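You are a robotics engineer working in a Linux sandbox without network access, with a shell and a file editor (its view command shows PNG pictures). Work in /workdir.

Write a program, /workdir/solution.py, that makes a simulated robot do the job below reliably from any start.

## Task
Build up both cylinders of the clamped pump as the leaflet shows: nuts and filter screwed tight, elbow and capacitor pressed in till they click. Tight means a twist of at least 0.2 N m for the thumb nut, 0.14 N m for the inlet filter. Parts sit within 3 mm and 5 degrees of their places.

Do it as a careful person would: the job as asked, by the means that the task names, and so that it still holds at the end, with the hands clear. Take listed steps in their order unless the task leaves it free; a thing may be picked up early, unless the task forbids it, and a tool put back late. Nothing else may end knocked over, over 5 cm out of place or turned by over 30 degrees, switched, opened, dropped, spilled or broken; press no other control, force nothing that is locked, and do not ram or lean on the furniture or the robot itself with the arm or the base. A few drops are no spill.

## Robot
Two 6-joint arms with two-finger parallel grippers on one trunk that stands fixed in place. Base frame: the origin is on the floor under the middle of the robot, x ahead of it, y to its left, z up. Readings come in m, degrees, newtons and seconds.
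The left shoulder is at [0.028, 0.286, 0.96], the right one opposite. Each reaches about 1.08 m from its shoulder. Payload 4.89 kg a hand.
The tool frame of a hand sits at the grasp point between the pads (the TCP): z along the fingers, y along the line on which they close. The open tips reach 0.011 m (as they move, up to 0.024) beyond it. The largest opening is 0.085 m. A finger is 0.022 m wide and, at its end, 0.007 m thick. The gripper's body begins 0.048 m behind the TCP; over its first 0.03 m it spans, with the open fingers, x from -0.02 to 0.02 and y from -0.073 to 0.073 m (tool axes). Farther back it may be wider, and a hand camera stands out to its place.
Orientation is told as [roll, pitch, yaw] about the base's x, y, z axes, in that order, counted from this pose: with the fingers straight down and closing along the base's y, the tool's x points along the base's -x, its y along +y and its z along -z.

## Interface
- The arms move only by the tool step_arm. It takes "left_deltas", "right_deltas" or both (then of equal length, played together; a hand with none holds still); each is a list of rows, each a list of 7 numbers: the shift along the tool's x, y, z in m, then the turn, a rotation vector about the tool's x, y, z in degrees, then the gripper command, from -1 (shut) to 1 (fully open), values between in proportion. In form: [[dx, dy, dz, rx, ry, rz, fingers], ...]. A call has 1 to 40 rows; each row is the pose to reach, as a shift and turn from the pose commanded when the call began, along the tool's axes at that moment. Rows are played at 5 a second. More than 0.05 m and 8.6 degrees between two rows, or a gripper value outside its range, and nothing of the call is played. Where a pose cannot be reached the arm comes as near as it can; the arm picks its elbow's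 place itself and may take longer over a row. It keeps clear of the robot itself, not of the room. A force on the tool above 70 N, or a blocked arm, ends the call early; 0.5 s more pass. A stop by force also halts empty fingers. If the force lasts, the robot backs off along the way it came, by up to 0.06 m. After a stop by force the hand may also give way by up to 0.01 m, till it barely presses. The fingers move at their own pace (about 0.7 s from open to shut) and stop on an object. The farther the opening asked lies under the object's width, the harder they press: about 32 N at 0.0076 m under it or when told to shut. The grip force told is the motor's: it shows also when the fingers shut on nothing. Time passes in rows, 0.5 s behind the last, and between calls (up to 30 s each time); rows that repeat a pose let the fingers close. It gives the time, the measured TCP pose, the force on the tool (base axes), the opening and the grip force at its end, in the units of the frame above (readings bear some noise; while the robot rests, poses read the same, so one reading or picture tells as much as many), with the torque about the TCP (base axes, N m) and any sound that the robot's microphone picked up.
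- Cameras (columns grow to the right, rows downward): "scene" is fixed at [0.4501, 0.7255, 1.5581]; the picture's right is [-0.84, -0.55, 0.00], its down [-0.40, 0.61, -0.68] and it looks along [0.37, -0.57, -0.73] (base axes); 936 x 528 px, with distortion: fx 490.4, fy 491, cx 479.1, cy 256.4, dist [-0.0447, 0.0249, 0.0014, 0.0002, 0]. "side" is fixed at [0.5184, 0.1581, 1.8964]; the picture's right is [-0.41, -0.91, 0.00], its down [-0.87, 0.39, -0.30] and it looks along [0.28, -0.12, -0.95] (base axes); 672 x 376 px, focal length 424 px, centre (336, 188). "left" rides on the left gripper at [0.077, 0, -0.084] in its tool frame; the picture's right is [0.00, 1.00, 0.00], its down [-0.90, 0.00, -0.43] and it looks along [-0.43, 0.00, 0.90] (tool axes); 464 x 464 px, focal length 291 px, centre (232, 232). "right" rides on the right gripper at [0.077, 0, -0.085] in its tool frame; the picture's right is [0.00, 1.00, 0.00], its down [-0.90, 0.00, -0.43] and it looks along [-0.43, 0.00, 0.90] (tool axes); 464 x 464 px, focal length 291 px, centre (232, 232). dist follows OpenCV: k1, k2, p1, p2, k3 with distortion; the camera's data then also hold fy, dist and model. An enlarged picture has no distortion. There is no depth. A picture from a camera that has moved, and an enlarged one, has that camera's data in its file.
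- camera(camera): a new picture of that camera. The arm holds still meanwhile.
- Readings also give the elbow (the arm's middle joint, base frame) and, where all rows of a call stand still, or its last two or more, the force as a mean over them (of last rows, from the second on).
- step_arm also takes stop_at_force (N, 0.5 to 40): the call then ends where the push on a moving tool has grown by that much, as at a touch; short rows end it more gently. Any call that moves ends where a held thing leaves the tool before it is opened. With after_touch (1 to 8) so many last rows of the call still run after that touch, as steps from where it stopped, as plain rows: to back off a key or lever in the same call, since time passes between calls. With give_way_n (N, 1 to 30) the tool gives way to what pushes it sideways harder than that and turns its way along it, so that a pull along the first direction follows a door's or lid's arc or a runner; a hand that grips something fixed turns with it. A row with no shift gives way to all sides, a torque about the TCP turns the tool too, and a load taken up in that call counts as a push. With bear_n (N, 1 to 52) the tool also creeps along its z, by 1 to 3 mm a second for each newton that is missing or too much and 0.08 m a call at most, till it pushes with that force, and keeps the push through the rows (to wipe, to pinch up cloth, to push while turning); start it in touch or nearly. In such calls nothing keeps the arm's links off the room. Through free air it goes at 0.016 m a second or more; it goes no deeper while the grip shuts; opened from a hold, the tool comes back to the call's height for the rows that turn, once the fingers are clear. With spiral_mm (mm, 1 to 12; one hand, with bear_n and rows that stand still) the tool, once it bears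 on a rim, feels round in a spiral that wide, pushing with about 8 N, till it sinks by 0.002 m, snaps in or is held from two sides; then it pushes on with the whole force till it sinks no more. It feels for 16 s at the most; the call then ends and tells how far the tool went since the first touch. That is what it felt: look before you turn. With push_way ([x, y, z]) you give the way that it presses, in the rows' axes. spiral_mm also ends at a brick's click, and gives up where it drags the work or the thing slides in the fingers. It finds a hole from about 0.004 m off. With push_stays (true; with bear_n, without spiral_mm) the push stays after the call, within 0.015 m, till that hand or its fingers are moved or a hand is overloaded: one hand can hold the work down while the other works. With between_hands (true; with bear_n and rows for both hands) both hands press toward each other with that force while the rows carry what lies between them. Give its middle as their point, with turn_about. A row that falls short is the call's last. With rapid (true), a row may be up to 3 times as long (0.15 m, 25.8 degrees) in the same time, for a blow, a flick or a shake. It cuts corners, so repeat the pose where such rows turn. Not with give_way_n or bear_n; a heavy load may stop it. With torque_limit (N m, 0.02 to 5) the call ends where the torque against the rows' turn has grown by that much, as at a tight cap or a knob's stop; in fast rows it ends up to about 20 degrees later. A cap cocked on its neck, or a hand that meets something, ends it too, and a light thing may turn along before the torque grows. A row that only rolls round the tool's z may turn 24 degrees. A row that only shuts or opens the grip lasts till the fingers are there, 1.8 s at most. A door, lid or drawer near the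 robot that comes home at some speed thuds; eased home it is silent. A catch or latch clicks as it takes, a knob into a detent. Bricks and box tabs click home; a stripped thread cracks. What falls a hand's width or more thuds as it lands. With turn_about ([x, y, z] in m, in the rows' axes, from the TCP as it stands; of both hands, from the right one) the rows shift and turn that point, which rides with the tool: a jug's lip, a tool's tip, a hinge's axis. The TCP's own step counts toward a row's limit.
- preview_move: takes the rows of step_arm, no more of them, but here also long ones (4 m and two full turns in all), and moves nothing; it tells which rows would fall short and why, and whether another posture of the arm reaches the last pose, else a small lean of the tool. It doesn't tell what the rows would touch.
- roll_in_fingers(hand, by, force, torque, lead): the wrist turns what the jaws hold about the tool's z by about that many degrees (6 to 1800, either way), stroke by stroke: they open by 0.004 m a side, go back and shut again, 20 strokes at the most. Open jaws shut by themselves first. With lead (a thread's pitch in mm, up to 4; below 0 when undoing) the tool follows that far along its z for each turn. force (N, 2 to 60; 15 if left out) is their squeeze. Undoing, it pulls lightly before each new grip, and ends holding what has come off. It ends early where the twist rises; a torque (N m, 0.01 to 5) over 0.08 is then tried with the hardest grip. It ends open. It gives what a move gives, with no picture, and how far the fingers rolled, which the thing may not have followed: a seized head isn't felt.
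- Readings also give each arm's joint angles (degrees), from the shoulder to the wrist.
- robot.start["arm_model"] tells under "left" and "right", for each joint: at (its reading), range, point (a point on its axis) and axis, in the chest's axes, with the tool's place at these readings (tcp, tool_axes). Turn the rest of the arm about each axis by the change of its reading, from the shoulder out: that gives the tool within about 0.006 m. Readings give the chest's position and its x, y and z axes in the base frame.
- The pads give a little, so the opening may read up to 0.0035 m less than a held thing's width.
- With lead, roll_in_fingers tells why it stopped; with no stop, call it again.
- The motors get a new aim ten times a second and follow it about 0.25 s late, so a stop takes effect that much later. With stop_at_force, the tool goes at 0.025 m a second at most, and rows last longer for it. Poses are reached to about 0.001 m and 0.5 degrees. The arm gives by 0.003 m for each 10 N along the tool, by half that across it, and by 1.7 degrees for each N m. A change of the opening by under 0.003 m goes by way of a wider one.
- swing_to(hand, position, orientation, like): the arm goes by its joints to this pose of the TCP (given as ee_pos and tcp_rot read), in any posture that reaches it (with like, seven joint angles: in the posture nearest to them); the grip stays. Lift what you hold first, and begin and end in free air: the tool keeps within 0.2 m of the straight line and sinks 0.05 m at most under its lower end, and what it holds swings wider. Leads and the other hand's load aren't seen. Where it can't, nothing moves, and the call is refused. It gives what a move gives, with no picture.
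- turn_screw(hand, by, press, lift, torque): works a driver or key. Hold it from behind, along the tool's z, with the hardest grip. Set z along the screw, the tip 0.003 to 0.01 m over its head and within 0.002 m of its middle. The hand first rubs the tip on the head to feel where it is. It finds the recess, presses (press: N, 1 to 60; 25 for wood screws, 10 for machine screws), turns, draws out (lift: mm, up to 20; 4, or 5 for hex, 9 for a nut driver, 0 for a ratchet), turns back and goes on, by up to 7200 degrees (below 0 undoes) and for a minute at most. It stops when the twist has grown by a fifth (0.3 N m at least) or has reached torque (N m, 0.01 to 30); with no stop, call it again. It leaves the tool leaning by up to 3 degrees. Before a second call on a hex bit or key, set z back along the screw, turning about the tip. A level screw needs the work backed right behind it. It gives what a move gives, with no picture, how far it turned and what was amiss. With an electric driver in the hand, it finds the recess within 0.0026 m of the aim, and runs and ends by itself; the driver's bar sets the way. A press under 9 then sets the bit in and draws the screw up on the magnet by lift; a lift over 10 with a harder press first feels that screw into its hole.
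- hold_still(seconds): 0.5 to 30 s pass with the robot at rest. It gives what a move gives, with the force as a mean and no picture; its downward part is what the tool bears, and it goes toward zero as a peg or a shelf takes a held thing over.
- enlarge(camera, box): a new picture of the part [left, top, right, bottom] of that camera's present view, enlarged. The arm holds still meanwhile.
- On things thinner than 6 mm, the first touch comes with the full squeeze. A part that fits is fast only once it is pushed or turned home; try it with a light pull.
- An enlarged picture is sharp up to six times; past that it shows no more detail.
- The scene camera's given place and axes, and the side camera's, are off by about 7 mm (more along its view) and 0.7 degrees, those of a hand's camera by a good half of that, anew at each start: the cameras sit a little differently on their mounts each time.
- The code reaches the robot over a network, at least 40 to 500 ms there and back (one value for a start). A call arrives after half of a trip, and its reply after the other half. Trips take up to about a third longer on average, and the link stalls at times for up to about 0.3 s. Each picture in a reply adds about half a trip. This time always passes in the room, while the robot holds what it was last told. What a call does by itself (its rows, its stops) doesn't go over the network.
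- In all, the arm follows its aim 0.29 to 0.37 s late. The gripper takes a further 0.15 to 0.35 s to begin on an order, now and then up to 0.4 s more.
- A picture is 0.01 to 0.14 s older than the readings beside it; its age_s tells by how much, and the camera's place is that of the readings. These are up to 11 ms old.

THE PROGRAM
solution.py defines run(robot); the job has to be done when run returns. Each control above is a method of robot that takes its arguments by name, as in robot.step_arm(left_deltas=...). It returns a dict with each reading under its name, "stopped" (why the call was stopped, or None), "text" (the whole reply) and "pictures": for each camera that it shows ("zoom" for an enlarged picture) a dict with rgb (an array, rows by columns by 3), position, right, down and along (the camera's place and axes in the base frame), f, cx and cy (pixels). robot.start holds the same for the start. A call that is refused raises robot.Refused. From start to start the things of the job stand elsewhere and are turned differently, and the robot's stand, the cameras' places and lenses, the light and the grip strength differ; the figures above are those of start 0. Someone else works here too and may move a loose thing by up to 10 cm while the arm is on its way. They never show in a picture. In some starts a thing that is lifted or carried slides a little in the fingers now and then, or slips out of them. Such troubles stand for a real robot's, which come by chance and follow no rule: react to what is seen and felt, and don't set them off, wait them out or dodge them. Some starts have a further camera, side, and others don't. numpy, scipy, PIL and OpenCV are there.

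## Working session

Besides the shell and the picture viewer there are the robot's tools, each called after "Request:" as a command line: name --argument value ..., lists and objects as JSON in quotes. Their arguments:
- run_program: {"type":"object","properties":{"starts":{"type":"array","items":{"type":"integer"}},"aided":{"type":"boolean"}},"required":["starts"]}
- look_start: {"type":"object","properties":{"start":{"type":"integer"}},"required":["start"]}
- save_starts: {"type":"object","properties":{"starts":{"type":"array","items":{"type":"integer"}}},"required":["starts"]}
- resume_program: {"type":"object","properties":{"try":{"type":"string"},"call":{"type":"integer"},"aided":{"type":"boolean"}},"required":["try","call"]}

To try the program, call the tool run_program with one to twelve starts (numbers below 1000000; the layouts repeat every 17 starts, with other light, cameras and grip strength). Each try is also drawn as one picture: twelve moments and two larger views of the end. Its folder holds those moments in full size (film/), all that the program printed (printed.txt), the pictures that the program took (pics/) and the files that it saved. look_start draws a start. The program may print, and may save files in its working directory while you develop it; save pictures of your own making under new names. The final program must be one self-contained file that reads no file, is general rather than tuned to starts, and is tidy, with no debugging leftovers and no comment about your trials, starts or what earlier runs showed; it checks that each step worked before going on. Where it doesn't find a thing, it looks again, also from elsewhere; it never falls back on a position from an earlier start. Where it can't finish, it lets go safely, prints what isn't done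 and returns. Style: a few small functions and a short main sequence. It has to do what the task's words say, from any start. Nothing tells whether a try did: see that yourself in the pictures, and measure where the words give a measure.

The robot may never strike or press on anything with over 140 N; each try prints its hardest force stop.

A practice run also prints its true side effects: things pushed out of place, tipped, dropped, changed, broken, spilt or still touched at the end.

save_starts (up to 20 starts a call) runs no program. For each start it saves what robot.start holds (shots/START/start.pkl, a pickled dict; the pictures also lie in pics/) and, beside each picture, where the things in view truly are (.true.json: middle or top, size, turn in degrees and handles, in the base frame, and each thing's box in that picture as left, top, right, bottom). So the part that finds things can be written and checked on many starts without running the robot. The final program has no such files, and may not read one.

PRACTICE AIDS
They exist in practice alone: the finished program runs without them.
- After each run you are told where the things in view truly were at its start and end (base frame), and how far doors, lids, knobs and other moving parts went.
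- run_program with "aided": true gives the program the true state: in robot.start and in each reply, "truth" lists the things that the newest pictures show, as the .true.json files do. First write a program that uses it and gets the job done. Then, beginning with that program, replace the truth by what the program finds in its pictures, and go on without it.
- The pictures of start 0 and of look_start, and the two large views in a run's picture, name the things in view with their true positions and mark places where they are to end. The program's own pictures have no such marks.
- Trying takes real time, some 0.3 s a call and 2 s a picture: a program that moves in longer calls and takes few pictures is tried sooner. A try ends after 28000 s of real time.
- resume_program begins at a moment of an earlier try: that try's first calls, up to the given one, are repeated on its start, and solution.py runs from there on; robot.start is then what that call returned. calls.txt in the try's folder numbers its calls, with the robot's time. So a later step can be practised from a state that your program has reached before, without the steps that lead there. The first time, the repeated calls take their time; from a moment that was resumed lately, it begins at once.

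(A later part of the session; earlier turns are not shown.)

```bash
cd /workdir && cat src/e_bench.py src/f_survey.py
```

```text
# ---------------------------------------------------------------- the bench

USUAL_BENCH = 0.72          # only where the search for the pump begins
PISTON = 151 * MM
CYLINDER = LEFT * MM
LEVEL = 0.3                 # at this height over the bench a hand clears everything on it


@dataclass(eq=False)
class Part:
    name: str
    frame: np.ndarray
    grade: float
    fitted: bool = False
    failed: tuple = ()          # tool poses at which a grip on it did not work


def size_of(name):
    width, length, height = KINDS[name].size
    return max(np.hypot(width, length * (KINDS[name].turns > 0)), height) / 2 * MM


def middle_of(name, frame):
    return carry(frame, UP * KINDS[name].size[2] / 2 * MM)


def lowest(name, frame):
    return carry(frame, np.vstack(KINDS[name].body))[:, 2].min()


def resting(name, place, turn, yaw=0):
    """The pose of a part that lies on a place, turned from upright and then about the vertical."""
    frame = pose(place) @ spun(yaw) @ pose(turn=turn)
    return raised(frame, place[2] - lowest(name, frame))


def solid(frame, width, length, height, round_=False, step=5):
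    """Points on the skin of a box or cylinder (sizes in mm)."""
    x, y, z = np.meshgrid(*(np.linspace(low, 1, int(size / step) + 2) for low, size in ((-1, width), (-1, length), (0, height))))
    outward = np.maximum(abs(x), abs(y))
    scale = outward / (np.hypot(x, y) + 1e-9) if round_ else 1
    points = np.stack([x * scale * width / 2, y * scale * length / 2, z * height], axis=-1)
    return carry(frame, points[(outward == 1) | (z % 1 == 0)] * MM)


def part_solid(name, frame, step=5):
    return solid(frame, *KINDS[name].size, KINDS[name].turns == 0, step)


def pump_solid(pump):
    pieces = [(-18, 0, 164, 248, 12, False), (0, 0, 130, 160, 32, False), (0, 0, 92, 216, 100, False), (-68, 0, 38, 38, 73, True)]
    for y in (LEFT, RIGHT):
        pieces += [(0, y, 86, 56, 122, False), (0, y, 42, 42, 151, True), (34, y, 6, 6, 197, True), (-34, y, 6, 6, 197, True)]
    return np.vstack([solid(pump @ pose((x * MM, y * MM, 0)), *sizes) for x, y, *sizes in pieces])


def gap(tree, balls):
    """How near these balls come to the points of a tree."""
    return np.min(tree.query(balls[:, :3], distance_upper_bound=0.08)[0] - balls[:, 3])


class Bench:
    """What is known of the room, and the arms that work in it."""

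    def __init__(self, robot):
        self.robot = robot
        self.arms = [Arm(robot, "left"), Arm(robot, "right")]
        self.busy = list(self.arms)
        self.pump = None
        self.parts = []
        self.scenery = self.bare = np.zeros((0, 3))

    @property
    def top(self):
        return USUAL_BENCH if self.pump is None else self.pump[2, 3]

    def park(self, but=None):
        for arm in [arm for arm in self.busy if arm is not but]:
            self.busy.remove(arm)
            self.hop(arm, pose(arm.base + (0.42, 0.2 * arm.side, 0.14)) @ DOWN)

    def travel(self, arm, goal):
        """Takes an arm to a pose over everything on the bench, with the other arm out of the way."""
        self.park(but=arm)
        self.busy = [arm]
        self.hop(arm, goal)

    def hop(self, arm, goal):
        ways = [self.above(arm, end) for end in (arm.aim, goal) if end[2, 3] < self.top + LEVEL]
        arm.go(*ways, goal)

    def above(self, arm, tool):
        return arm.drawn_in(raised(tool, self.top + LEVEL - tool[2, 3]))

    def loose(self, name):
        """The best sightings of a kind, as many as are not yet on the pump."""
        same = [part for part in self.parts if part.name == name]
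        return sorted((part for part in same if not part.fitted),
                      key=lambda part: -part.grade)[:KINDS[name].count - sum(part.fitted for part in same)]

    def known(self):
        return [part for part in self.parts if part.fitted] + [part for name in KINDS for part in self.loose(name)]

    def obstacles(self, but=None):
        return np.vstack([self.scenery] + [part_solid(part.name, part.frame) for part in self.known() if part is not but])

    def nearer_arm(self, frame):
        return min(self.arms, key=lambda arm: apart(pose(arm.base), frame))

    def look_at(self, point, distance, half, unlike=()):
        """A view of a place, as steep as can be, past what is in the way, and from another side than these views."""
        things, options = cKDTree(self.obstacles()), []
        for arm, slant, bearing in product(self.arms, range(0, 61, 5), range(-180, 180, 45)):
            sight = arm.sight(point, slant, bearing)
            hidden = things.query(point - np.outer(np.arange(0.03, 0.25, 0.01), sight), distance_upper_bound=0.015)[0].min()
            alike = sum(sight @ unit(point - view.camera[:3, 3]) > 0.87 for view in unlike)
            cost = slant + abs(bearing) / 50 + 12 * (arm not in self.busy) + 40 * max(0, 1 - hidden / 0.015) + 99 * alike
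            options += [(cost, arm, sight)] * (slant > 0 or bearing == 0)
        for _, arm, sight in sorted(options, key=lambda option: option[0]):
            for more, spin in product((0, 0.07), (0, 50, -50, 100, -100, 150, -150)):
                tool = arm.facing(point, sight, distance + more, spin)
                balls = np.vstack(arm.balls(tool, WIDEST))
                if arm.reaches(tool) and gap(things, balls) > 0.03 and balls[:, 2].min() > self.top + 0.08:
                    self.travel(arm, tool)
                    return arm.look(point, half)
        raise Trouble("a place is out of sight")

    def on_pump(self, x, y, z=0.0):
        return carry(self.pump, (x, y, z))


def orange_places(pictures):
    """The middles of the largest orange patches at bench height, where the pump's base may be."""
    grid = np.stack(np.meshgrid(np.arange(0.1, 1.3, 0.01), np.arange(-1.1, 1.1, 0.01), USUAL_BENCH), -1)[:, :, 0]
    votes = np.zeros(grid.shape[:2])
    for picture in pictures.values():
        view = View(picture, camera_of(picture))
        hue, saturation, _ = cv2.split(cv2.cvtColor(view.colours(grid) / 255, cv2.COLOR_RGB2HSV))
        votes += view.shows(grid) & (abs(hue - 22) < 9) & (saturation > 0.4)
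    votes = ndimage.gaussian_filter(np.minimum(votes, 1.5), 8)
    peaks = (votes == ndimage.maximum_filter(votes, 25)) & (votes > 0.02)
    return grid[peaks][np.argsort(-votes[peaks])]


def piston_pair(view, centre, half):
    """The middles of both pistons, the left one as seen from the robot first, or None."""
    found = [fit([(view, PISTON_EDGES[0])], frame, (0.01, 0.01, 0.0001, 0.01, 0.01, 0.01), MM)[0][:3, 3]
             for mark, frame in sightings(view, PISTON_EDGES, pose(centre), half, 0, 4, rise=2 * MM) if mark > 0.4]
    for a in found:
        for b in found:
            if abs(np.linalg.norm(a - b) - 2 * CYLINDER) < 0.012 and np.cross(a, a - b)[2] > 0:
                return a, b
    return None


def pump_frame(left, right):
    return pose((left + right) / 2 - PISTON * UP) @ spun(np.degrees(np.arctan2(right[0] - left[0], left[1] - right[1])))


def find_pump(bench):
    views = []
    for distance, place in product((0.33, 0.4), orange_places(bench.robot.start["pictures"])[:3]):
        views.append(bench.look_at(place + PISTON * UP, distance, 0.145, unlike=views))
        for rise in (0, 0.025, -0.025, 0.05, -0.05):
            pair = piston_pair(views[-1], place + (PISTON + rise) * UP, 0.15)
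            if pair:
                bench.pump = pump_frame(*pair)
                return
    raise Trouble("the pump was not found")


def feel_height(bench):
    """Touches a piston with the finger tips, which tells the pump's height better than a picture does."""
    arm = bench.nearer_arm(bench.pump)
    tool = bench.pump @ pose((0, arm.side * CYLINDER, PISTON + tip_reach(0))) @ DOWN
    arm.opening = 0
    bench.travel(arm, raised(tool, 0.07))
    arm.settle(raised(tool, 0.02), 2 * MM)
    if not arm.move(raised(tool, -0.02), stride=0.001, stop_at_force=3):
        raise Trouble("the piston was not felt")
    note("touch", (arm.now - tool)[:3, 3] * 1e3)
    bench.pump = raised(bench.pump, (arm.now - tool)[2, 3] - 0.2 * MM)
    arm.go(raised(tool, 0.07))
    arm.opening = WIDEST


CALIBRATION_VIEWS = [(-110, 0.24, 0, 0), (-45, 0.26, 30, 0), (0, 0.33, 0, 0.13), (0, 0.33, 0, -0.13), (45, 0.24, 15, 0),
                     (120, 0.24, 0, 0), (80, 0.3, 25, 0), (0, 0.33, 15, 0.1), (0, 0.33, 15, -0.1), (-80, 0.33, 20, 0)]


def calibrate(bench, arm):
    """Looks at the pistons from several sides, and solves for the camera's mount. Gives the pump's pose."""
    centre, seen = bench.on_pump(0, 0, PISTON), []
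    pistons = np.array([[0, CYLINDER, PISTON], [0, -CYLINDER, PISTON]])

    def solved(guess):
        return arm.mount @ pose(guess[:3], guess[3:6]), bench.pump @ pose((*guess[6:8], 0), (0, 0, guess[8]))

    def misses(guess):
        mount, pump = solved(guess)
        sideways = [np.cross(carry(np.linalg.solve(tool @ mount, pump), pistons), rays) for tool, rays in seen]
        return np.r_[np.ravel(sideways) / MM, guess[:3] / 0.05, guess[3:6] / 5]

    for spin, distance, least_slant, aside in CALIBRATION_VIEWS:
        tools = (arm.facing(centre, arm.sight(centre, slant), distance + more, spin) @ pose((0, aside, 0))
                 for more in (0, 0.08, 0.16, 0.24) for slant in range(least_slant, 61, 5))
        tool = next(filter(arm.reaches, tools), None)
        if tool is None:
            continue
        bench.travel(arm, tool)
        view = arm.look(centre, 0.11)
        keep(view, 'calibrate', tool=arm.now, hand=arm.name, pump=bench.pump, mount=arm.mount)
        pair = piston_pair(view, centre, 0.11)
        if pair:
            seen.append((arm.now, unit(carry(np.linalg.inv(view.camera), pair))))
        if len(seen) >= 6:
            result = least_squares(misses, np.zeros(9), loss="soft_l1", f_scale=0.2, x_scale="jac")
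            note("calibrate", arm.name, len(seen), "rms", result.fun.std(), "max", abs(result.fun).max(), result.x * [1e3, 1e3, 1e3, 1, 1, 1, 1e3, 1e3, 1])
            if abs(result.fun).max() < 0.6 or len(seen) > 7:
                arm.mount, pump = solved(result.x)
                return pump
    raise Trouble(f"the {arm.name} camera could not be calibrated")


# ---------------------------------------------------------------- finding the parts and what is in the way

STATIONS = [(-0.1, 0.42), (-0.1, 0.14), (0.18, 0.42), (0.18, 0.14), (0.18, -0.14), (0.18, -0.42), (-0.1, -0.42), (-0.1, -0.14)]
MORE_STATIONS = [(0.06, -0.28), (0.3, -0.26), (0.26, 0), (0.06, 0.28), (0.04, 0.56), (-0.22, 0.28), (-0.22, 0),
                 (-0.22, -0.28), (0.04, -0.56), (0.3, -0.52)]
CELL = 3 * MM
SURE = 0.74         # the grade of a sighting that needs no second look


def sights_of(name, frame, *views):
    return [(view, edge) for view in views for edge in edges_of(name, frame, view)]


def find_near(view, name, frame, turns=0):
    """The pose of a part that lies about as in this one, or None."""
    found = sightings(view, edges_of(name, frame, view), frame, size_of(name) + 0.015, turns, 3, rise=0.3 * MM)
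    note("find", name, *[(round(mark, 2), ((at - frame)[:3, 3] * 1e3).round(1).tolist(), round(between(frame, at)[5], 1)) for mark, at in found[:2]])
    return found[0][1] if found and found[0][0] > 0.45 else None


def take_stock(bench, centre):
    """Looks at a place on the bench and notes the parts that stand there."""
    view = bench.look_at(centre, 0.47, 0.21)
    keep(view, "survey", centre=centre, pump=bench.pump)
    for name, kind in KINDS.items():
        for mark, frame in sightings(view, kind.top, pose(centre + kind.perch * MM * UP), 0.24, kind.turns, kind.count + 4):
            rivals = [part for part in bench.parts if apart(part.frame, frame) < 0.018]
            if mark > 0.44 and all(part.grade < mark for part in rivals):
                bench.parts = [part for part in bench.parts if part not in rivals] + [Part(name, frame, mark)]
    return view


def all_found(bench):
    """Takes a closer look at each doubtful sighting, and tells whether every part is accounted for."""
    while doubtful := [part for part in bench.known() if part.grade < SURE]:
        part = doubtful[0]
        view = bench.look_at(middle_of(part.name, part.frame), 0.3, size_of(part.name) + 0.03)
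        keep(view, "doubt " + part.name, name=part.name, frame=part.frame, found=[])
        part.frame, part.grade = find_near(view, part.name, part.frame, KINDS[part.name].turns), SURE
        if part.frame is None:
            bench.parts.remove(part)
    return len(bench.known()) == len(LEAFLET)


def survey(bench):
    """Looks the bench over, and from further places as long as a part is missing."""
    bench.scenery = pump_solid(bench.pump)
    views = [take_stock(bench, bench.on_pump(x, y)) for x, y in STATIONS]
    for x, y in MORE_STATIONS:
        if all_found(bench):
            break
        views.append(take_stock(bench, bench.on_pump(x, y)))
    bench.parts = bench.known()
    chart(bench, views)


def chart(bench, views):
    """Tells the bare green bench from what stands on it besides the parts: low trays, and the leaning leaflet."""
    local = np.stack(np.meshgrid(np.arange(-0.35, 0.5, CELL), np.arange(-0.7, 0.7, CELL), 0.0), axis=-1)[:, :, 0]
    grid = carry(bench.pump, local)
    green, other = np.zeros((2,) + grid.shape[:2], bool)
    for view in views:
        hue, saturation, _ = cv2.split(cv2.cvtColor(view.colours(grid) / 255, cv2.COLOR_RGB2HSV))
        parts = np.zeros(view.rgb.shape[:2], np.uint8)
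        for part in bench.known():
            cv2.fillConvexPoly(parts, cv2.convexHull(view.pixels(part_solid(part.name, part.frame)).astype(np.int32)), 1)
        parts = cv2.remap(cv2.dilate(parts, np.ones((9, 9))), view.pixels(grid).astype(np.float32), None, cv2.INTER_NEAREST)
        shown, is_green = view.shows(grid), (abs(hue - 140) < 45) & (saturation > 0.2)
        green |= shown & is_green
        other |= shown & ~is_green & (parts == 0)
    covered = ndimage.binary_opening(other & ~green, iterations=2)
    wide = ndimage.distance_transform_edt(ndimage.distance_transform_edt(~green) * CELL < 0.075) * CELL < 0.11
    behind = local[covered & wide & (local[..., 0] > 0.2)]
    leaflet = []
    for y in np.unique(behind[:, 1]):
        front = behind[behind[:, 1] == y, 0].min()
        if front < np.percentile(behind[:, 0], 2) + 0.04:
            leaflet += [(front + 0.55 * z, y, z) for z in np.arange(0, 0.27, 0.006)]
    low = local[covered & ~(wide & (local[..., 0] < -0.1))] + 12 * MM * UP
    bench.scenery = np.vstack([bench.scenery, carry(bench.pump, np.vstack([low, *leaflet]))])
    bench.bare = grid[ndimage.distance_transform_edt(green) * CELL > 0.05]


# ---------------------------------------------------------------- finding a part that has fallen or was moved

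ON_BENCH, LEVEL_PLAY, FREE = (0.01, 0.01, 1e-5, 0.01, 0.01, 10), (0.01, 0.01, 0.01, 0.01, 0.01, 10), (0.01, 0.01, 0.01, 10, 10, 10)


def odds(bench, name, frame):
    """What speaks for or against a pose: parts mostly stay upright, and lie neither in the bench nor in one another."""
    middle = middle_of(name, frame)
    taken = any(np.all(abs(carry(np.linalg.inv(part.frame), middle) / MM - UP * KINDS[part.name].size[2] / 2)
                       < np.array(KINDS[part.name].size) / 2 + (6 if part.name == name else -2)) for part in bench.known())
    return 0.06 * (tilt_of(frame) < 45) - taken - max(0, bench.top - lowest(name, frame) - 0.002) * 100


def judged(bench, name, views, start, play, reach=3 * MM):
    """A part's pose fitted to views, as (mark, pose). The less play it needs, the likelier it is."""
    frame, seen = fit(sights_of(name, start, *views), start, play, reach)
    return (2 * seen.mean() + seen.min()) / 3 + odds(bench, name, frame) + {ON_BENCH: 0.06, LEVEL_PLAY: 0.0, FREE: -0.06}[play], frame


def guesses(bench, name, view, places, half):
    """The poses in which a part may lie near these places, as (mark, pose), the likeliest first."""
    kind, found = KINDS[name], []
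    for place, turn in product(places, [UPRIGHT, *kind.lies]):
        frame = resting(name, place, turn)
        starts, cell = search(view, edges_of(name, frame, view)[:2], frame, half, kind.turns if turn in (UPRIGHT, OVER) else 360, 4)
        found += [((score + judged(bench, name, [view], start, FREE, 2 * cell)[0]) / 2, start) for score, start in starts]
    return sorted(found, key=lambda guess: -guess[0])


def recognise(bench, name, views, places, half):
    """The pose of a part that fits two views best, as (mark, pose)."""
    found = [(0, None)]
    for view in views:
        for _, guess in guesses(bench, name, view, places, half)[:4]:
            middle = middle_of(name, guess)
            down, *others = (pose(view.cast(middle, middle[2] + rise) - middle) @ guess
                             for rise in (bench.top - lowest(name, guess), *np.arange(-0.012, 0.013, 0.006)))
            level = max((judged(bench, name, views, start, LEVEL_PLAY) for start in others), key=lambda fitted: fitted[0])
            about = pose(middle_of(name, level[1]))
            tipped = [about @ pose(turn=turn) @ np.linalg.inv(about) @ level[1]
                      for turn in ((0, 0, 0), (25, 0, 0), (-25, 0, 0), (0, 25, 0), (0, -25, 0))]
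            found += [level, judged(bench, name, views, down, ON_BENCH)]
            found += [judged(bench, name, views, start, FREE, 5 * MM) for start in tipped]
    return max(found, key=lambda fitted: fitted[0])


def examine(bench, name, frame):
    """Looks closely, from two sides, at where a part seems to be. Gives (mark, pose)."""
    middle, half, views = middle_of(name, frame), size_of(name) + 0.035, []
    for _ in range(2):
        views.append(bench.look_at(middle, 0.27, half, unlike=views))
        keep(views[-1], "examine " + name, name=name, frame=frame, truth=bench.robot.truth)
    places = [np.r_[middle[:2], max(lowest(name, frame) + rise, bench.top)] for rise in (-0.008, 0.008)]
    mark, found = recognise(bench, name, views, places, half)
    note("examine", name, mark, *([found[:3, 3], "tilt", tilt_of(found), "low", lowest(name, found) - bench.top, near_truth(bench.robot.truth, name, found)] if mark else []))
    return mark, found


def suspects(bench, name, place):
    """Looks the bench and the pump over, from a place outward. Gives the poses in which a part seems to lie,
    each with the number of looks so far."""
    rounds = [(np.r_[place[:2], bench.top], 0.32, 0.14, (0, 0.018)),
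              (bench.on_pump(0, 0, 0.14), 0.32, 0.13, (-0.105, -0.07, -0.04, -0.015, 0.02, 0.055))]
    rounds += [(bench.on_pump(x, y), 0.47, 0.21, (0, 0.018)) for x, y in STATIONS + MORE_STATIONS]
    rounds.sort(key=lambda each: np.linalg.norm((each[0] - place)[:2]))
    views, given = [], []
    for count, (centre, distance, half, rises) in enumerate(rounds[:3] + rounds):
        views.append(bench.look_at(centre, distance, half, unlike=views[count - 3:count - 2] if 2 < count < 6 else ()))
        keep(views[-1], "track " + name, name=name, centre=centre, half=half, rises=rises, truth=bench.robot.truth)
        for mark, guess in guesses(bench, name, views[-1], [centre + rise * UP for rise in rises], 1.15 * half)[:3]:
            note("guess", name, mark, guess[:3, 3], "tilt", tilt_of(guess))
            if mark > 0.4 and all(np.linalg.norm(middle_of(name, guess) - other) > 0.02 for other in given):
                given.append(middle_of(name, guess))
                yield count, guess
        yield count, None


def track_down(bench, name, frame):
    """The pose of a part that was last known to be in this one. The longer the search, the less sure it has to be."""
    best = (0, None)
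    for looks, guess in chain([(-2, frame)], suspects(bench, name, frame[:3, 3])):
        if guess is not None:
            best = max(best, examine(bench, name, guess), key=lambda found: found[0])
        if best[0] > max(0.72 - 0.03 * looks, 0.5):
            return best[1]
    raise Trouble(f"the {name} was not found")
```

```bash
cd /workdir && cat src/g_plan.py
```

```text
# ---------------------------------------------------------------- choosing a grip

SPARE = 0.008       # the open fingers stand this much wider than the part
OVER_STUDS = 0.213


@dataclass
class Hold:
    tool: np.ndarray        # the tool's pose in the part's frame
    width: float
    cost: float = 0.0


@dataclass
class Plan:
    cost: float = np.inf
    part: Part = None
    arm: Arm = None
    hold: Hold = None
    start: np.ndarray = None    # the part's pose as the fingers close on it
    end: np.ndarray = None      # the part's pose where it is let go
    seat: Seat = None
    stop: bool = False          # whether it only goes as far as a stop on the bench


def cheapest(plans):
    return min(plans, key=lambda plan: plan.cost, default=Plan())


def likenesses(name, frame):
    return [frame @ spun(yaw) for yaw in range(0, 360, KINDS[name].turns or 15)]


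def by_attitude(frames):
    """Groups poses by the one of their six axis directions that points up most."""
    groups = {}
    for frame in frames:
        axis = np.argmax(abs(frame[2, :3]))
        groups.setdefault(tuple(np.eye(3)[axis] * np.sign(frame[2, axis])), []).append(frame)
    return groups.items()


def holds(name, ups, tilts):
    """The ways to grip a part that keep the tips off what it rests on, with each of these directions up.
    A hand that leans reaches farther, and can set upright what lies on its side."""
    kind = KINDS[name]
    for grip, side, tilt in product(kind.grips, (90, -90)[:1 + (kind.turns == 360)], tilts):
        tool = pose(turn=grip.turn) @ spun(side) @ DOWN @ pose(turn=(0, tilt, 0))
        across, closing, ahead = tool[:3, :3].T
        middle = np.array([0, grip.y, grip.tips + 6])
        shift = np.zeros(3)
        for up in np.array(ups):
            way = unit(up - up @ closing * closing)
            depth = 6 if up[2] > 0 else middle @ up - (np.vstack(kind.body) @ up).min() / MM - 1.5
            shift += way * max(0, 11 * abs(across @ way) - 6 * ahead @ way - shift @ way - depth)
        if np.max(ups @ ahead) < 0.01:
            tool[:3, 3] = (middle + shift + 6 * ahead) * MM - tip_reach(grip.width * MM) * ahead
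            yield Hold(tool, grip.width * MM, grip.cost)


def backed(tool, distance):
    """The tool, drawn back from between its pads, as nearly upward as that goes."""
    upright = tool[2, 1]
    return pose(distance * unit(UP - upright * tool[:3, 1] - 0.15 * abs(upright) * tool[:3, 2])) @ tool


def hover(arm, tool):
    return arm.drawn_in(raised(backed(tool, 0.035), 0.055))


def lean_cost(tool):
    return (180 - tilt_of(tool)) ** 2 / 800


class Room:
    """Everything that a hand has to keep clear of while it handles one part."""

    def __init__(self, bench, part, more=()):
        self.bench, self.part = bench, part
        self.underfoot = (8 - min(KINDS[part.name].grips[0].tips, 2)) * MM
        self.things = cKDTree(np.vstack([bench.obstacles(but=part), *more]))

    def risk(self, arm, hold, tools):
        """What speaks against taking the open hand through these poses."""
        fingers, body = map(np.vstack, zip(*(arm.balls(tool, hold.width + SPARE) for tool in tools)))
        fingers[:, 2] += self.underfoot
        fingers, body = (min(gap(self.things, balls), np.min(balls[:, 2] - balls[:, 3]) - self.bench.top + spare)
                         for balls, spare in ((fingers, 0.003), (body, 0.005)))
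        if min(body, fingers) < -0.003:
            return np.inf
        failed = sum(np.linalg.norm(between(tool, tools[-1]) * [1e3, 1e3, 1e3, 1, 1, 1]) < 12 for tool in self.part.failed)
        closeness = 4 * max(0, 1 - fingers / 0.008) ** 2 + 8 * max(0, 1 - body / 0.02) ** 2
        return closeness + 3 * failed + lean_cost(tools[-1]) + abs(arm.roll(tools[-1])) / 300

    def safest(self, arm, hold, frames, lift=0.02):
        """Of these poses of the part, the one that is safest to come to with this hold, as (risk, pose)."""
        options = [(self.risk(arm, hold, [frame @ hold.tool]), k) for k, frame in enumerate(frames)
                   if arm.reaches(raised(frame @ hold.tool, lift))]
        best = (np.inf, None)
        for least, k in sorted(options):
            if least >= best[0]:
                break
            tool = frames[k] @ hold.tool
            stations = [self.bench.above(arm, hover(arm, tool)), hover(arm, tool), backed(tool, 0.035), tool]
            risk = self.risk(arm, hold, [at for a, b in zip(stations, stations[1:]) for at in arm.path(a, b, 0.03)])
            best = (risk, frames[k]) if risk < best[0] else best
        return best

    def plan(self, ends, lift=0.02, straight=False):
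        """The safest way to bring the part to one of these poses. Where the wrist cannot turn far enough,
        the fingers may come a little askew, and turn the part as they close. A thin part off its perch
        is pinched with the corners of the tips, since their flat ends would ride over it."""
        bench, part, kind, options = self.bench, self.part, KINDS[self.part.name], []
        flat = kind.thin and abs(part.frame[2, 3] - bench.top - kind.perch * MM) > 0.003
        tilts = [0] if straight else [tilt for tilt in np.arange(-180, 180, 7.5) if tilt or not flat]
        skews = [0] if kind.perch or straight else [0, 9, -9]
        for (up, starts), (end_up, stops) in product(by_attitude(likenesses(part.name, part.frame)), by_attitude(ends)):
            for hold in holds(part.name, (up, end_up), tilts):
                leans = sum(min(lean_cost(frame @ hold.tool) for frame in frames[::4]) for frames in (starts, stops))
                for arm, skew in product(bench.arms, skews):
                    cost = hold.cost + 0.3 * (arm not in bench.busy) + apart(part.frame, stops[0]) + abs(skew) / 3
                    options.append((cost + 0.9 * leans, Plan(cost, part, arm, hold), skew, starts, stops))
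        best = Plan()
        for least, plan, skew, starts, stops in sorted(options, key=lambda option: option[0]):
            if least >= best.cost:
                break
            risk, start = self.safest(plan.arm, plan.hold, [turned(frame, skew) for frame in starts])
            if plan.cost + risk < best.cost:
                more, end = self.safest(plan.arm, plan.hold, stops, lift)
                best = cheapest([best, replace(plan, cost=plan.cost + risk + more, start=start, end=end)])
        return best

    def route(self, arm, held, goal, margin):
        """The straight way to a tool pose with the part in the hand, lifted just enough to pass over everything:
        a part that slips then does not fall far."""
        start, goal = (raised(tool, self.bench.top - tool[2, 3]) for tool in (arm.aim, goal))
        tools, heights, points = [start] + arm.path(start, goal, 0.02), [], self.things.data
        for tool in tools:
            load = part_solid(self.part.name, tool @ held, step=12)
            balls = np.vstack([*arm.balls(raised(tool, 0.1), arm.gap), np.c_[load + 0.1 * UP, np.zeros(len(load))]])
            near = points[cKDTree(balls[:, :2]).query(points[:, :2])[0] < 0.045 + margin]
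            spare = (balls[:, 3:] + margin) ** 2 - cdist(balls[:, :2], near[:, :2], "sqeuclidean")
            lifts = np.where(spare > 0, near[:, 2] + np.sqrt(abs(spare)) - balls[:, 2:3], -1)
            heights.append(0.1 + lifts.max(initial=self.bench.top + 0.028 + margin - np.min(balls[:, 2] - balls[:, 3])))
        heights = ndimage.maximum_filter1d(heights, 5)
        heights = np.minimum(np.maximum.accumulate(heights), np.maximum.accumulate(heights[::-1])[::-1])
        return [arm.drawn_in(raised(tool, height)) for tool, height in zip(tools, heights)]


def free_spots(bench, part, arm):
    """A few bare places on the bench, far from other things, that this arm reaches well."""
    others = [part_solid(other.name, other.frame) for other in bench.known() if other is not part] + [pump_solid(bench.pump)]
    spots = bench.bare[::7]
    crowding = np.maximum(0, 0.11 - cKDTree(np.vstack(others)[:, :2]).query(spots[:, :2])[0])
    stretch = np.maximum(0, np.linalg.norm((spots - arm.base)[:, :2], axis=1) - 0.8)
    way = np.linalg.norm(spots - part.frame[:3, 3], axis=1)
    costs = 20 * crowding + 50 * stretch + way + 9 * (way < 0.04)
    for _ in range(4):
        spot = spots[np.argmin(costs)]
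        costs[np.linalg.norm(spots - spot, axis=1) < 0.08] += 9
        yield spot


def stops_for(bench, part, seat):
    """Poses on the bench from which a part is easy to put on, as (cost, poses): standing, turned about as it
    has to go on, or lying with its top toward the arm."""
    kind, end = KINDS[part.name], bench.pump @ seat.frame
    arm = bench.nearer_arm(end)
    spots = list(free_spots(bench, part, arm))
    yaws = [yaw_of(like) + more for like in likenesses(part.name, end) for more in (-50, 0, 50)] if kind.turns else range(0, 360, 20)
    lying = [resting(part.name, spot, turn, yaw) for spot, turn, yaw in product(spots, kind.lies, range(0, 360, 30))]
    return [(4, [pose(spot) @ spun(yaw) for spot in spots for yaw in yaws]),
            (14, [frame for frame in lying if frame[:2, 2] @ unit((arm.base - frame[:3, 3])[:2]) > 0.05])]


def to_bench(bench, part, seat):
    room, best = Room(bench, part), Plan()
    for cost, stops in stops_for(bench, part, seat):
        if cost < best.cost:
            plan = room.plan(stops)
            best = cheapest([best, replace(plan, cost=plan.cost + cost, seat=seat, stop=True)])
    return best


def to_seat(bench, part, seat):
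    ends = likenesses(seat.name, bench.pump @ seat.frame)
    return replace(Room(bench, part).plan(ends, OVER_STUDS - seat.z * MM, straight=seat.twist > 0), seat=seat)


def choose(bench, seat):
    """The safest way to bring a part to its seat, if need be by a stop on the bench."""
    plan = cheapest(to_seat(bench, part, seat) for part in bench.loose(seat.name))
    if plan.cost > 4.5:
        plan = cheapest([plan] + [to_bench(bench, part, seat) for part in bench.loose(seat.name)])
    if plan.cost == np.inf:
        raise Trouble(f"no {seat.name} can be got at")
    return plan


def walled_in(bench):
    """The loose parts that will be much harder to get at once the pump has grown, with their seats, the easiest first."""
    found = []
    for part in bench.known():
        if apart(part.frame, bench.pump) < 0.3:
            turn = max(k for k, seat in enumerate(LEAFLET) if seat.name == part.name)
            built = [part_solid(seat.name, bench.pump @ seat.frame) for seat in LEAFLET[:turn]]
            now, then = (Room(bench, part, more).plan(likenesses(part.name, part.frame)).cost for more in ((), built))
            if then > max(now + 2, 5):
                found.append((now, part, LEAFLET[turn]))
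    return [move[1:] for move in sorted(found, key=lambda move: move[0])]
```

```bash
cd /workdir && cat src/h_hands.py src/x_run.py src/z_dev.py
```

```text
# ---------------------------------------------------------------- picking up and putting on

def close_to(a, b, shift, turn):
    """Whether two poses differ by less than this many mm and degrees."""
    change = between(a, b)
    return np.linalg.norm(change[:3]) < shift * MM and np.linalg.norm(change[3:]) < turn


def lies_as(name, frame, goal, shift, turn):
    """Whether a part lies as in this pose, or in one that looks the same."""
    step = KINDS[name].turns or 1
    return close_to(frame @ spun(step * round(yaw_of(np.linalg.solve(frame, goal)) / step)), goal, shift, turn)


def seen_in_hand(view, name, tool, held):
    """How a part lies in the fingers, where its weight can slide it down the pads and turn it on them.
    Gives the share of its edges that show, and its pose in the tool's frame."""
    before, pads = tool @ held, tool @ pose(UP * 0.013)

    def tried(start, play):
        frame, seen = fit(sights_of(name, start, view), start, play, 3 * MM, axes=tool)
        change = between(pads, frame @ np.linalg.solve(before, pads))
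        slide = pads[:3, :3] @ change[:3] / MM
        doubt = 0.025 * np.linalg.norm([*slide[:2], max(slide[2], -0.3 * slide[2])]) + 0.003 * abs(change[4])
        return (2 * seen.mean() + seen.min()) / 3 - doubt, seen.mean(), frame

    found = firm = tried(before, (MM, 0.4 * MM, 0.2 * MM, 0.3, 1, 0.3))
    if firm[1] < 0.5 or not close_to(before, firm[2], 1.2, 2):
        starts = (raised(pads @ pose((x * MM, 0, 0), (0, turn, 0)) @ np.linalg.solve(pads, before), -drop * MM)
                  for x, drop, turn in product((-4, 0, 4), (0, 4, 8), range(-60, 61, 12)))
        slid = max((tried(start, (MM, 0.4 * MM, 2 * MM, 0.3, 4, 0.3)) for start in starts), key=lambda each: each[0])
        found = slid if slid[0] > firm[0] + 0.05 else firm
    return found[1], np.linalg.solve(tool, found[2])


class Job:
    """One part's way from where it lies to where a plan takes it."""

    def __init__(self, bench, plan):
        self.bench, self.plan, self.room = bench, plan, Room(bench, plan.part)
        self.arm, self.part, self.name, self.seat = plan.arm, plan.part, plan.part.name, plan.seat
        self.end = plan.end
        self.held = np.linalg.inv(plan.hold.tool)       # the part's pose in the tool's frame
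        self.lifted = False
        self.fast = not (plan.seat.click or plan.seat.twist)

    def look(self, frame):
        return self.arm.look(middle_of(self.name, frame), size_of(self.name) + 0.015)

    def tool(self, height):
        """The tool's pose with the part so many mm over the end of its way."""
        return raised(self.end, height * MM) @ np.linalg.inv(self.held)

    def height(self):
        note("at", (between(self.end, self.arm.now @ self.held) * [1e3, 1e3, 1e3, 1, 1, 1]).round(1), self.arm.force, self.arm.sounds)
        return (self.arm.now - self.tool(0))[2, 3] / MM

    def tips(self, tool):
        """The height of the lowest corner of the finger tips."""
        width = self.plan.hold.width
        return carry(tool, list(product((-0.011, 0.011), (-width / 2, width / 2), [tip_reach(width)])))[:, 2].min()

    def feel_grip(self):
        if abs(self.arm.gap - self.plan.hold.width) > 0.0023 or "left the tool" in (self.arm.reply["stopped"] or ""):
            raise Trouble(f"the fingers have no hold on the {self.name}")

    def guarded(self, goal, stride, force):
        """A move with the part in the hand that ends at a touch. Tells whether there was one."""
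        stopped = self.arm.move(goal, stride=stride, stop_at_force=force)
        self.feel_grip()
        return stopped is not None

    def reach(self):
        """Brings the open fingers round the part, with two looks on the way. Gives its pose as they close on it."""
        arm, hold, known = self.arm, self.plan.hold, self.part.frame
        arm.opening = hold.width + SPARE
        self.bench.travel(arm, hover(arm, self.plan.start @ hold.tool))
        view = self.look(known)
        frame = find_near(view, self.name, known)
        keep(view, "spot " + self.name, name=self.name, frame=known, found=[(0, frame)] * (frame is not None), truth=arm.robot.truth, tool=arm.now)
        if frame is None or not close_to(known, frame, 8, 8):
            raise Trouble(f"the {self.name} is not where it was")
        self.part.frame, start = frame, frame @ np.linalg.solve(known, self.plan.start)
        tool = start @ hold.tool
        depth = part_solid(self.name, frame)[:, 2].max() - self.tips(tool)
        arm.settle(backed(tool, depth + 0.01), 1.2 * MM)
        view = self.look(frame)
        seen = shares(sights_of(self.name, frame, view), frame, 2 * MM)
        keep(view, "near " + self.name, name=self.name, frame=frame, found=[(seen.mean(), frame)], truth=arm.robot.truth, tool=arm.now)
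        note("near", seen.round(2))
        if seen.mean() < 0.3:
            raise Trouble(f"the {self.name} is no longer under the hand")
        self.part.failed += (tool,)
        if not arm.move(tool, stride=0.003, stop_at_force=5):
            arm.settle(tool, 0.7 * MM)
        elif (arm.now - tool)[2, 3] > max(depth - 0.009, 0.0055):
            raise Trouble(f"the hand met something on its way to the {self.name}")
        return start

    def pick(self):
        """Closes the fingers on the part. A thin one is held gently, so that it does not spring away,
        and where the tips have met what it lies on, they bear on that as they close."""
        arm, thin, frame = self.arm, KINDS[self.name].thin, self.reach()
        opening = self.plan.hold.width - 0.004 if thin else 0
        if thin and arm.reply["stopped"]:
            arm.bear_down(12, 3)
            arm.opening = opening
            arm.bear_down(12, 7)
        else:
            arm.grip(opening)
        self.feel_grip()
        self.held[(0, 2), 3] = np.linalg.solve(arm.now, frame)[(0, 2), 3]
        if self.seat.twist and any(lies_as(self.name, frame, self.bench.pump @ seat.frame, 7, 10) for seat in LEAFLET if seat.twist):
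            self.unscrew()

    def lift(self, margin):
        """Lifts the part clear of what it rests on. Gives the rest of its way."""
        arm, self.lifted = self.arm, True
        way = self.room.route(arm, self.held, self.tool(0), margin)
        rise = [arm.drawn_in(raised(arm.aim, height)) for height in np.linspace(0, (way[0] - arm.aim)[2, 3], 5)[1:]]
        if arm.move(*rise, stride=0.006, stop_at_force=12):
            raise Trouble(f"the {self.name} did not come up with the hand")
        return way

    def turn_toward(self, ends):
        """Chooses among these ends by how the part now lies in the fingers. Tells whether one can be reached."""
        _, end = self.room.safest(self.arm, replace(self.plan.hold, tool=np.linalg.inv(self.held)), ends)
        self.end = self.end if end is None else end
        return end is not None

    def see_grip(self):
        """Sees how the part lies in the fingers. Tells whether it has kept its place in them."""
        self.feel_grip()
        view, before = self.look(self.arm.now @ self.held), self.held
        share, held = seen_in_hand(view, self.name, self.arm.now, before)
        keep(view, "hand " + self.name, name=self.name, frame=self.arm.now @ before, found=[(share, self.arm.now @ held)], tool=self.arm.now, truth=self.arm.robot.truth)
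        note("in hand", self.name, share, (between(before, held) * [1e3, 1e3, 1e3, 1, 1, 1]).round(1), near_truth(self.arm.robot.truth, self.name, self.arm.now @ held))
        if share < 0.33:
            raise Trouble(f"the {self.name} lies askew in the fingers")
        self.held = held
        if self.seat.twist and not self.plan.stop and (abs(held[0, 3]) > 1.8 * MM or tilt_of(held) < 176):
            raise Trouble(f"the {self.name} is off the hand's axis")
        if close_to(before, held, 3, 3):
            return True
        if not self.turn_toward(likenesses(self.name, self.end)):
            raise Trouble(f"the {self.name} has slid too far in the fingers")
        return False

    def bring(self):
        """Carries the part over the end of its way, and follows how it slides in the fingers."""
        self.lift(0.015)
        self.see_grip()
        for _ in range(3):
            self.arm.go(*self.room.route(self.arm, self.held, self.tool(0), 0.015), stride=0.02)
            if self.see_grip():
                return
        raise Trouble(f"the {self.name} keeps sliding in the fingers")

    def put_on(self):
        arm, seat = self.arm, self.seat
        free = max(0.7 - (self.tips(self.tool(0)) - self.end[2, 3]) / MM, 0)    # tips that reach under a thin part let it fall this far
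        arm.settle(self.tool(self.height()), 1.5 * MM)
        if self.guarded(self.tool(seat.entry + 2.5), 0.005, 6):
            raise Trouble(f"the {self.name} met something over its seat")
        arm.settle(self.tool(seat.entry + 2.5), 0.4 * MM)
        self.height()
        arm.sounds = []
        if not self.guarded(self.tool(seat.entry - 4), 0.001, 3):
            self.guarded(self.tool(free or -2), 0.002, 4)
        if self.height() > free + 1.5 or seat.click and "snap" not in arm.sounds:
            arm.bear_down(10, 3, spiral_mm=3)
            self.feel_grip()
        if seat.click:
            self.press()
        elif seat.twist:
            self.screw()
        elif self.height() > free + 3.2:
            keep(self.look(self.end), "blocked " + self.name, name=self.name, frame=self.end, found=[], truth=arm.robot.truth)
            raise Trouble(f"the {self.name} did not go down")

    def press(self):
        for force in (12, 20, 28):
            if "snap" not in self.arm.sounds and self.height() < 5:
                self.guarded(raised(self.arm.aim, -0.012), 0.001, force)
        self.fast = "snap" in self.arm.sounds
        self.height()
        if not self.fast:
            raise Trouble(f"the {self.name} did not click")

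    def screw(self):
        if self.height() > self.seat.entry + 0.5:
            raise Trouble(f"the {self.name} did not find its thread")
        self.lifted, turns = False, 0
        while turns < 14:
            turns += max(self.arm.twist(by=1800, lead=self.seat.pitch, torque=1.4 * self.seat.twist), 0.1)
            note("turns", turns, self.height())
            if self.arm.reply["stopped"]:
                break
        self.fast = "torque asked" in (self.arm.reply["stopped"] or "") and turns * self.seat.pitch > 2.5

    def unscrew(self):
        for _ in range(4):
            self.arm.twist(by=-1800, lead=-self.seat.pitch, torque=0.6)
            if self.arm.reply["stopped"]:
                break
        self.arm.grip(0)
        self.feel_grip()

    def set_down(self):
        """Lowers what the fingers hold till it rests on something."""
        for height, stride in ((0.003, 0.002), (-0.004, 0.0007)):
            drop = self.bench.top + height - lowest(self.name, self.arm.now @ self.held)
            if self.arm.move(raised(self.arm.aim, drop), stride=stride, stop_at_force=2.5):
                break

    def let_go(self):
        arm = self.arm
        if arm.opening < self.plan.hold.width + 0.002:
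            arm.grip(max(arm.gap, self.plan.hold.width) + SPARE)
        tool = arm.aim
        arm.move(backed(tool, 0.035), stride=0.007)
        arm.go(hover(arm, tool))

    def do(self):
        self.pick()
        self.bring()
        self.part.failed = ()
        if self.plan.stop:
            self.set_down()
        else:
            self.put_on()
        self.part.frame = self.end
        self.let_go()

    def back_out(self):
        """Leaves the hand empty and in free air. What it still holds it lowers onto a bare place."""
        if self.lifted and self.arm.holds_something():
            with suppress(Trouble):
                if any(self.turn_toward(stops) for _, stops in stops_for(self.bench, self.part, self.seat)):
                    self.arm.go(*self.lift(0.04), stride=0.02)
        if self.lifted and self.arm.holds_something():
            self.set_down()
            self.part.frame = self.arm.now @ self.held
        elif self.lifted:
            self.part.frame = pose((*self.arm.now[:2, 3], self.bench.top))
        self.let_go()

    def follow_up(self):
        """Sees whether the part is where it was left, and else searches for it."""
        bench, part = self.bench, self.part
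        view = self.look(part.frame)
        frame, seen = fit(sights_of(self.name, part.frame, view), part.frame, (2 * MM, 2 * MM, 0.3 * MM, 0.3, 0.3, 2), 3 * MM)
        keep(view, "done " + self.name, name=self.name, frame=part.frame, found=[(seen.mean(), frame)], truth=self.arm.robot.truth, seat=not self.plan.stop)
        note("done", seen.round(2), (between(part.frame, frame) * [1e3, 1e3, 1e3, 1, 1, 1]).round(1), near_truth(self.arm.robot.truth, self.name, part.frame))
        if seen.mean() < 0.45 or not close_to(frame, part.frame, 2.8, 4):
            bench.parts.remove(part)
            part.frame = track_down(bench, self.name, part.frame)
            bench.parts.append(part)
        part.fitted = self.fast and lies_as(self.name, part.frame, bench.pump @ self.seat.frame, 3, 5)


def attempt(bench, plan):
    """Carries out a plan, and tells whether the part is on its seat after that."""
    note("PLAN", plan.part.name, plan.arm.name, round(plan.cost, 1), "STOP" if plan.stop else "seat", "lean", round(180 - tilt_of(plan.start @ plan.hold.tool)), round(180 - tilt_of(plan.end @ plan.hold.tool)), plan.start[:3, 3].round(3), "tilt", round(tilt_of(plan.start)), round(tilt_of(plan.end)), plan.arm.reply["clock"])
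    job = Job(bench, plan)
    try:
        job.do()
    except Trouble as trouble:
        print(f"trying again: {trouble}")
        note("TROUBLE", trouble)
        scene(bench)
        job.back_out()
    job.follow_up()
    return plan.part.fitted


def build(bench, seat):
    if not bench.loose(seat.name):
        bench.parts.append(Part(seat.name, track_down(bench, seat.name, bench.pump), SURE))
    if not any(attempt(bench, choose(bench, seat)) for _ in range(8)):
        raise Trouble(f"the {seat.name} did not go on")


def prepare(bench):
    """Finds the pump and the parts, and moves aside those that the growing pump would wall in."""
    find_pump(bench)
    feel_height(bench)
    nearer = bench.nearer_arm(bench.pump)
    bench.pump = {arm: calibrate(bench, arm) for arm in sorted(bench.arms, key=lambda arm: arm is not nearer)}[nearer]
    note("pump", bench.pump[:3, 3], yaw_of(bench.pump))
    survey(bench)
    note("known", len(bench.known()))
    snapshot(bench, 99)
    for part, seat in walled_in(bench):
        plan = to_bench(bench, part, seat)
        if plan.part:
            attempt(bench, plan)


def run(robot):
    robot = Logged(robot)
    bench, done = restore(robot, RESUME) if RESUME else (Bench(robot), 0)
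    try:
        if not RESUME:
            prepare(bench)
        for seat in LEAFLET[done:UNTIL]:
            snapshot(bench, done)
            build(bench, seat)
            done += 1
    except (Trouble, robot.Refused) as trouble:
        print(f"{trouble}; not put on: {', '.join(seat.name for seat in LEAFLET[done:])}")
        note("GAVE UP", trouble)
    with suppress(Trouble, robot.Refused):
        bench.park()
    note("END", done, bench.arms[0].reply["clock"], bench.arms[1].reply["clock"])
import pickle, os, time
_K = [0]
_LOG = open("log.txt", "a")
def _fmt(a):
    return " ".join(str(np.round(x, 4).tolist()) if isinstance(x, (np.ndarray, float)) else str(x) for x in a)
def note(*a):
    _LOG.write("# " + _fmt(a) + "\n"); _LOG.flush()
def keep(view, tag, **more):
    _K[0] += 1
    os.makedirs("views", exist_ok=True)
    ok, png = cv2.imencode(".png", view.rgb)
    note("view", _K[0], tag)
    pickle.dump(dict(png=png, camera=view.camera, f=view.focal, middle=view.middle, tag=tag, **more), open("views/%03d_%s.pkl" % (_K[0], tag.replace(" ", "_")), "wb"))
class Logged:
    def __init__(self, robot):
        self._r, self.start, self.Refused, self._n = robot, robot.start, robot.Refused, 0
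        self.truth = robot.start.get("truth")
    def __getattr__(self, name):
        def call(**given):
            reply = getattr(self._r, name)(**given)
            self._n += 1
            self.truth = reply.get("truth", self.truth)
            short = {k: (f"{len(v)} rows, last {np.round(v[-1], 4).tolist()}" if k.endswith("deltas") else v) for k, v in given.items()}
            hand = given.get("hand") or given.get("camera") or next((k[:-7] for k in given if k.endswith("deltas")), "left")
            other = "right" if hand == "left" else "left"
            lines = [l for l in reply["text"].split("\n") if l.strip() and not l.startswith((other + "_", "chest", hand + "_elbow", "truth"))]
            _LOG.write(f"[{self._n}] {name} {short}\n" + ("" if name == "enlarge" else "    " + " | ".join(l.replace(hand + "_", "") for l in lines)[:1200] + "\n")); _LOG.flush()
            return reply
        return call
def near_truth(truth, name, frame):
    things = (truth.get("things", []) if isinstance(truth, dict) else truth) or []
    mid = carry(frame, UP * {"plate": 9.5, "keeper": 3.5}.get(name, KINDS[name].size[2] / 2) * MM)
    near = [t for t in things if name.split()[-1] == t["name"].split()[-1]]
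    if not near:
        return ""
    t = min(near, key=lambda t: np.linalg.norm(t["centre"] - mid))
    return f"TRUE {((t['centre'] - mid) * 1e3).round().astype(int).tolist()} t{t['tilt']}"
def scene(bench):
    p = bench.robot.camera(camera="scene")["pictures"]["scene"]
    keep(View(p, camera_of(p)), "trouble", truth=bench.robot.truth)
def snapshot(bench, done):
    arms = [{k: v for k, v in vars(a).items() if k not in ("robot", "reply")} for a in bench.arms]
    rest = {k: v for k, v in vars(bench).items() if k not in ("robot", "arms", "busy", "parts")}
    state = dict(arms=arms, rest=rest, busy=[bench.arms.index(a) for a in bench.busy], parts=[vars(p) for p in bench.parts], done=done, n=bench.robot._n)
    pickle.dump(state, open(f"state_{done:02d}_{bench.robot._n}.pkl", "wb"))
def restore(robot, path):
    state = pickle.load(open(path, "rb"))
    bench = Bench.__new__(Bench)
    vars(bench).update(state["rest"], robot=robot, arms=[], parts=[Part(**p) for p in state["parts"]])
    for a in state["arms"]:
        arm = Arm.__new__(Arm)
        vars(arm).update(a, robot=robot)
        arm.read(robot.start)
        arm.aim = arm.now
        bench.arms.append(arm)
    bench.busy = [bench.arms[k] for k in state["busy"]]
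    robot._n = state["n"]
    return bench, state["done"]
```

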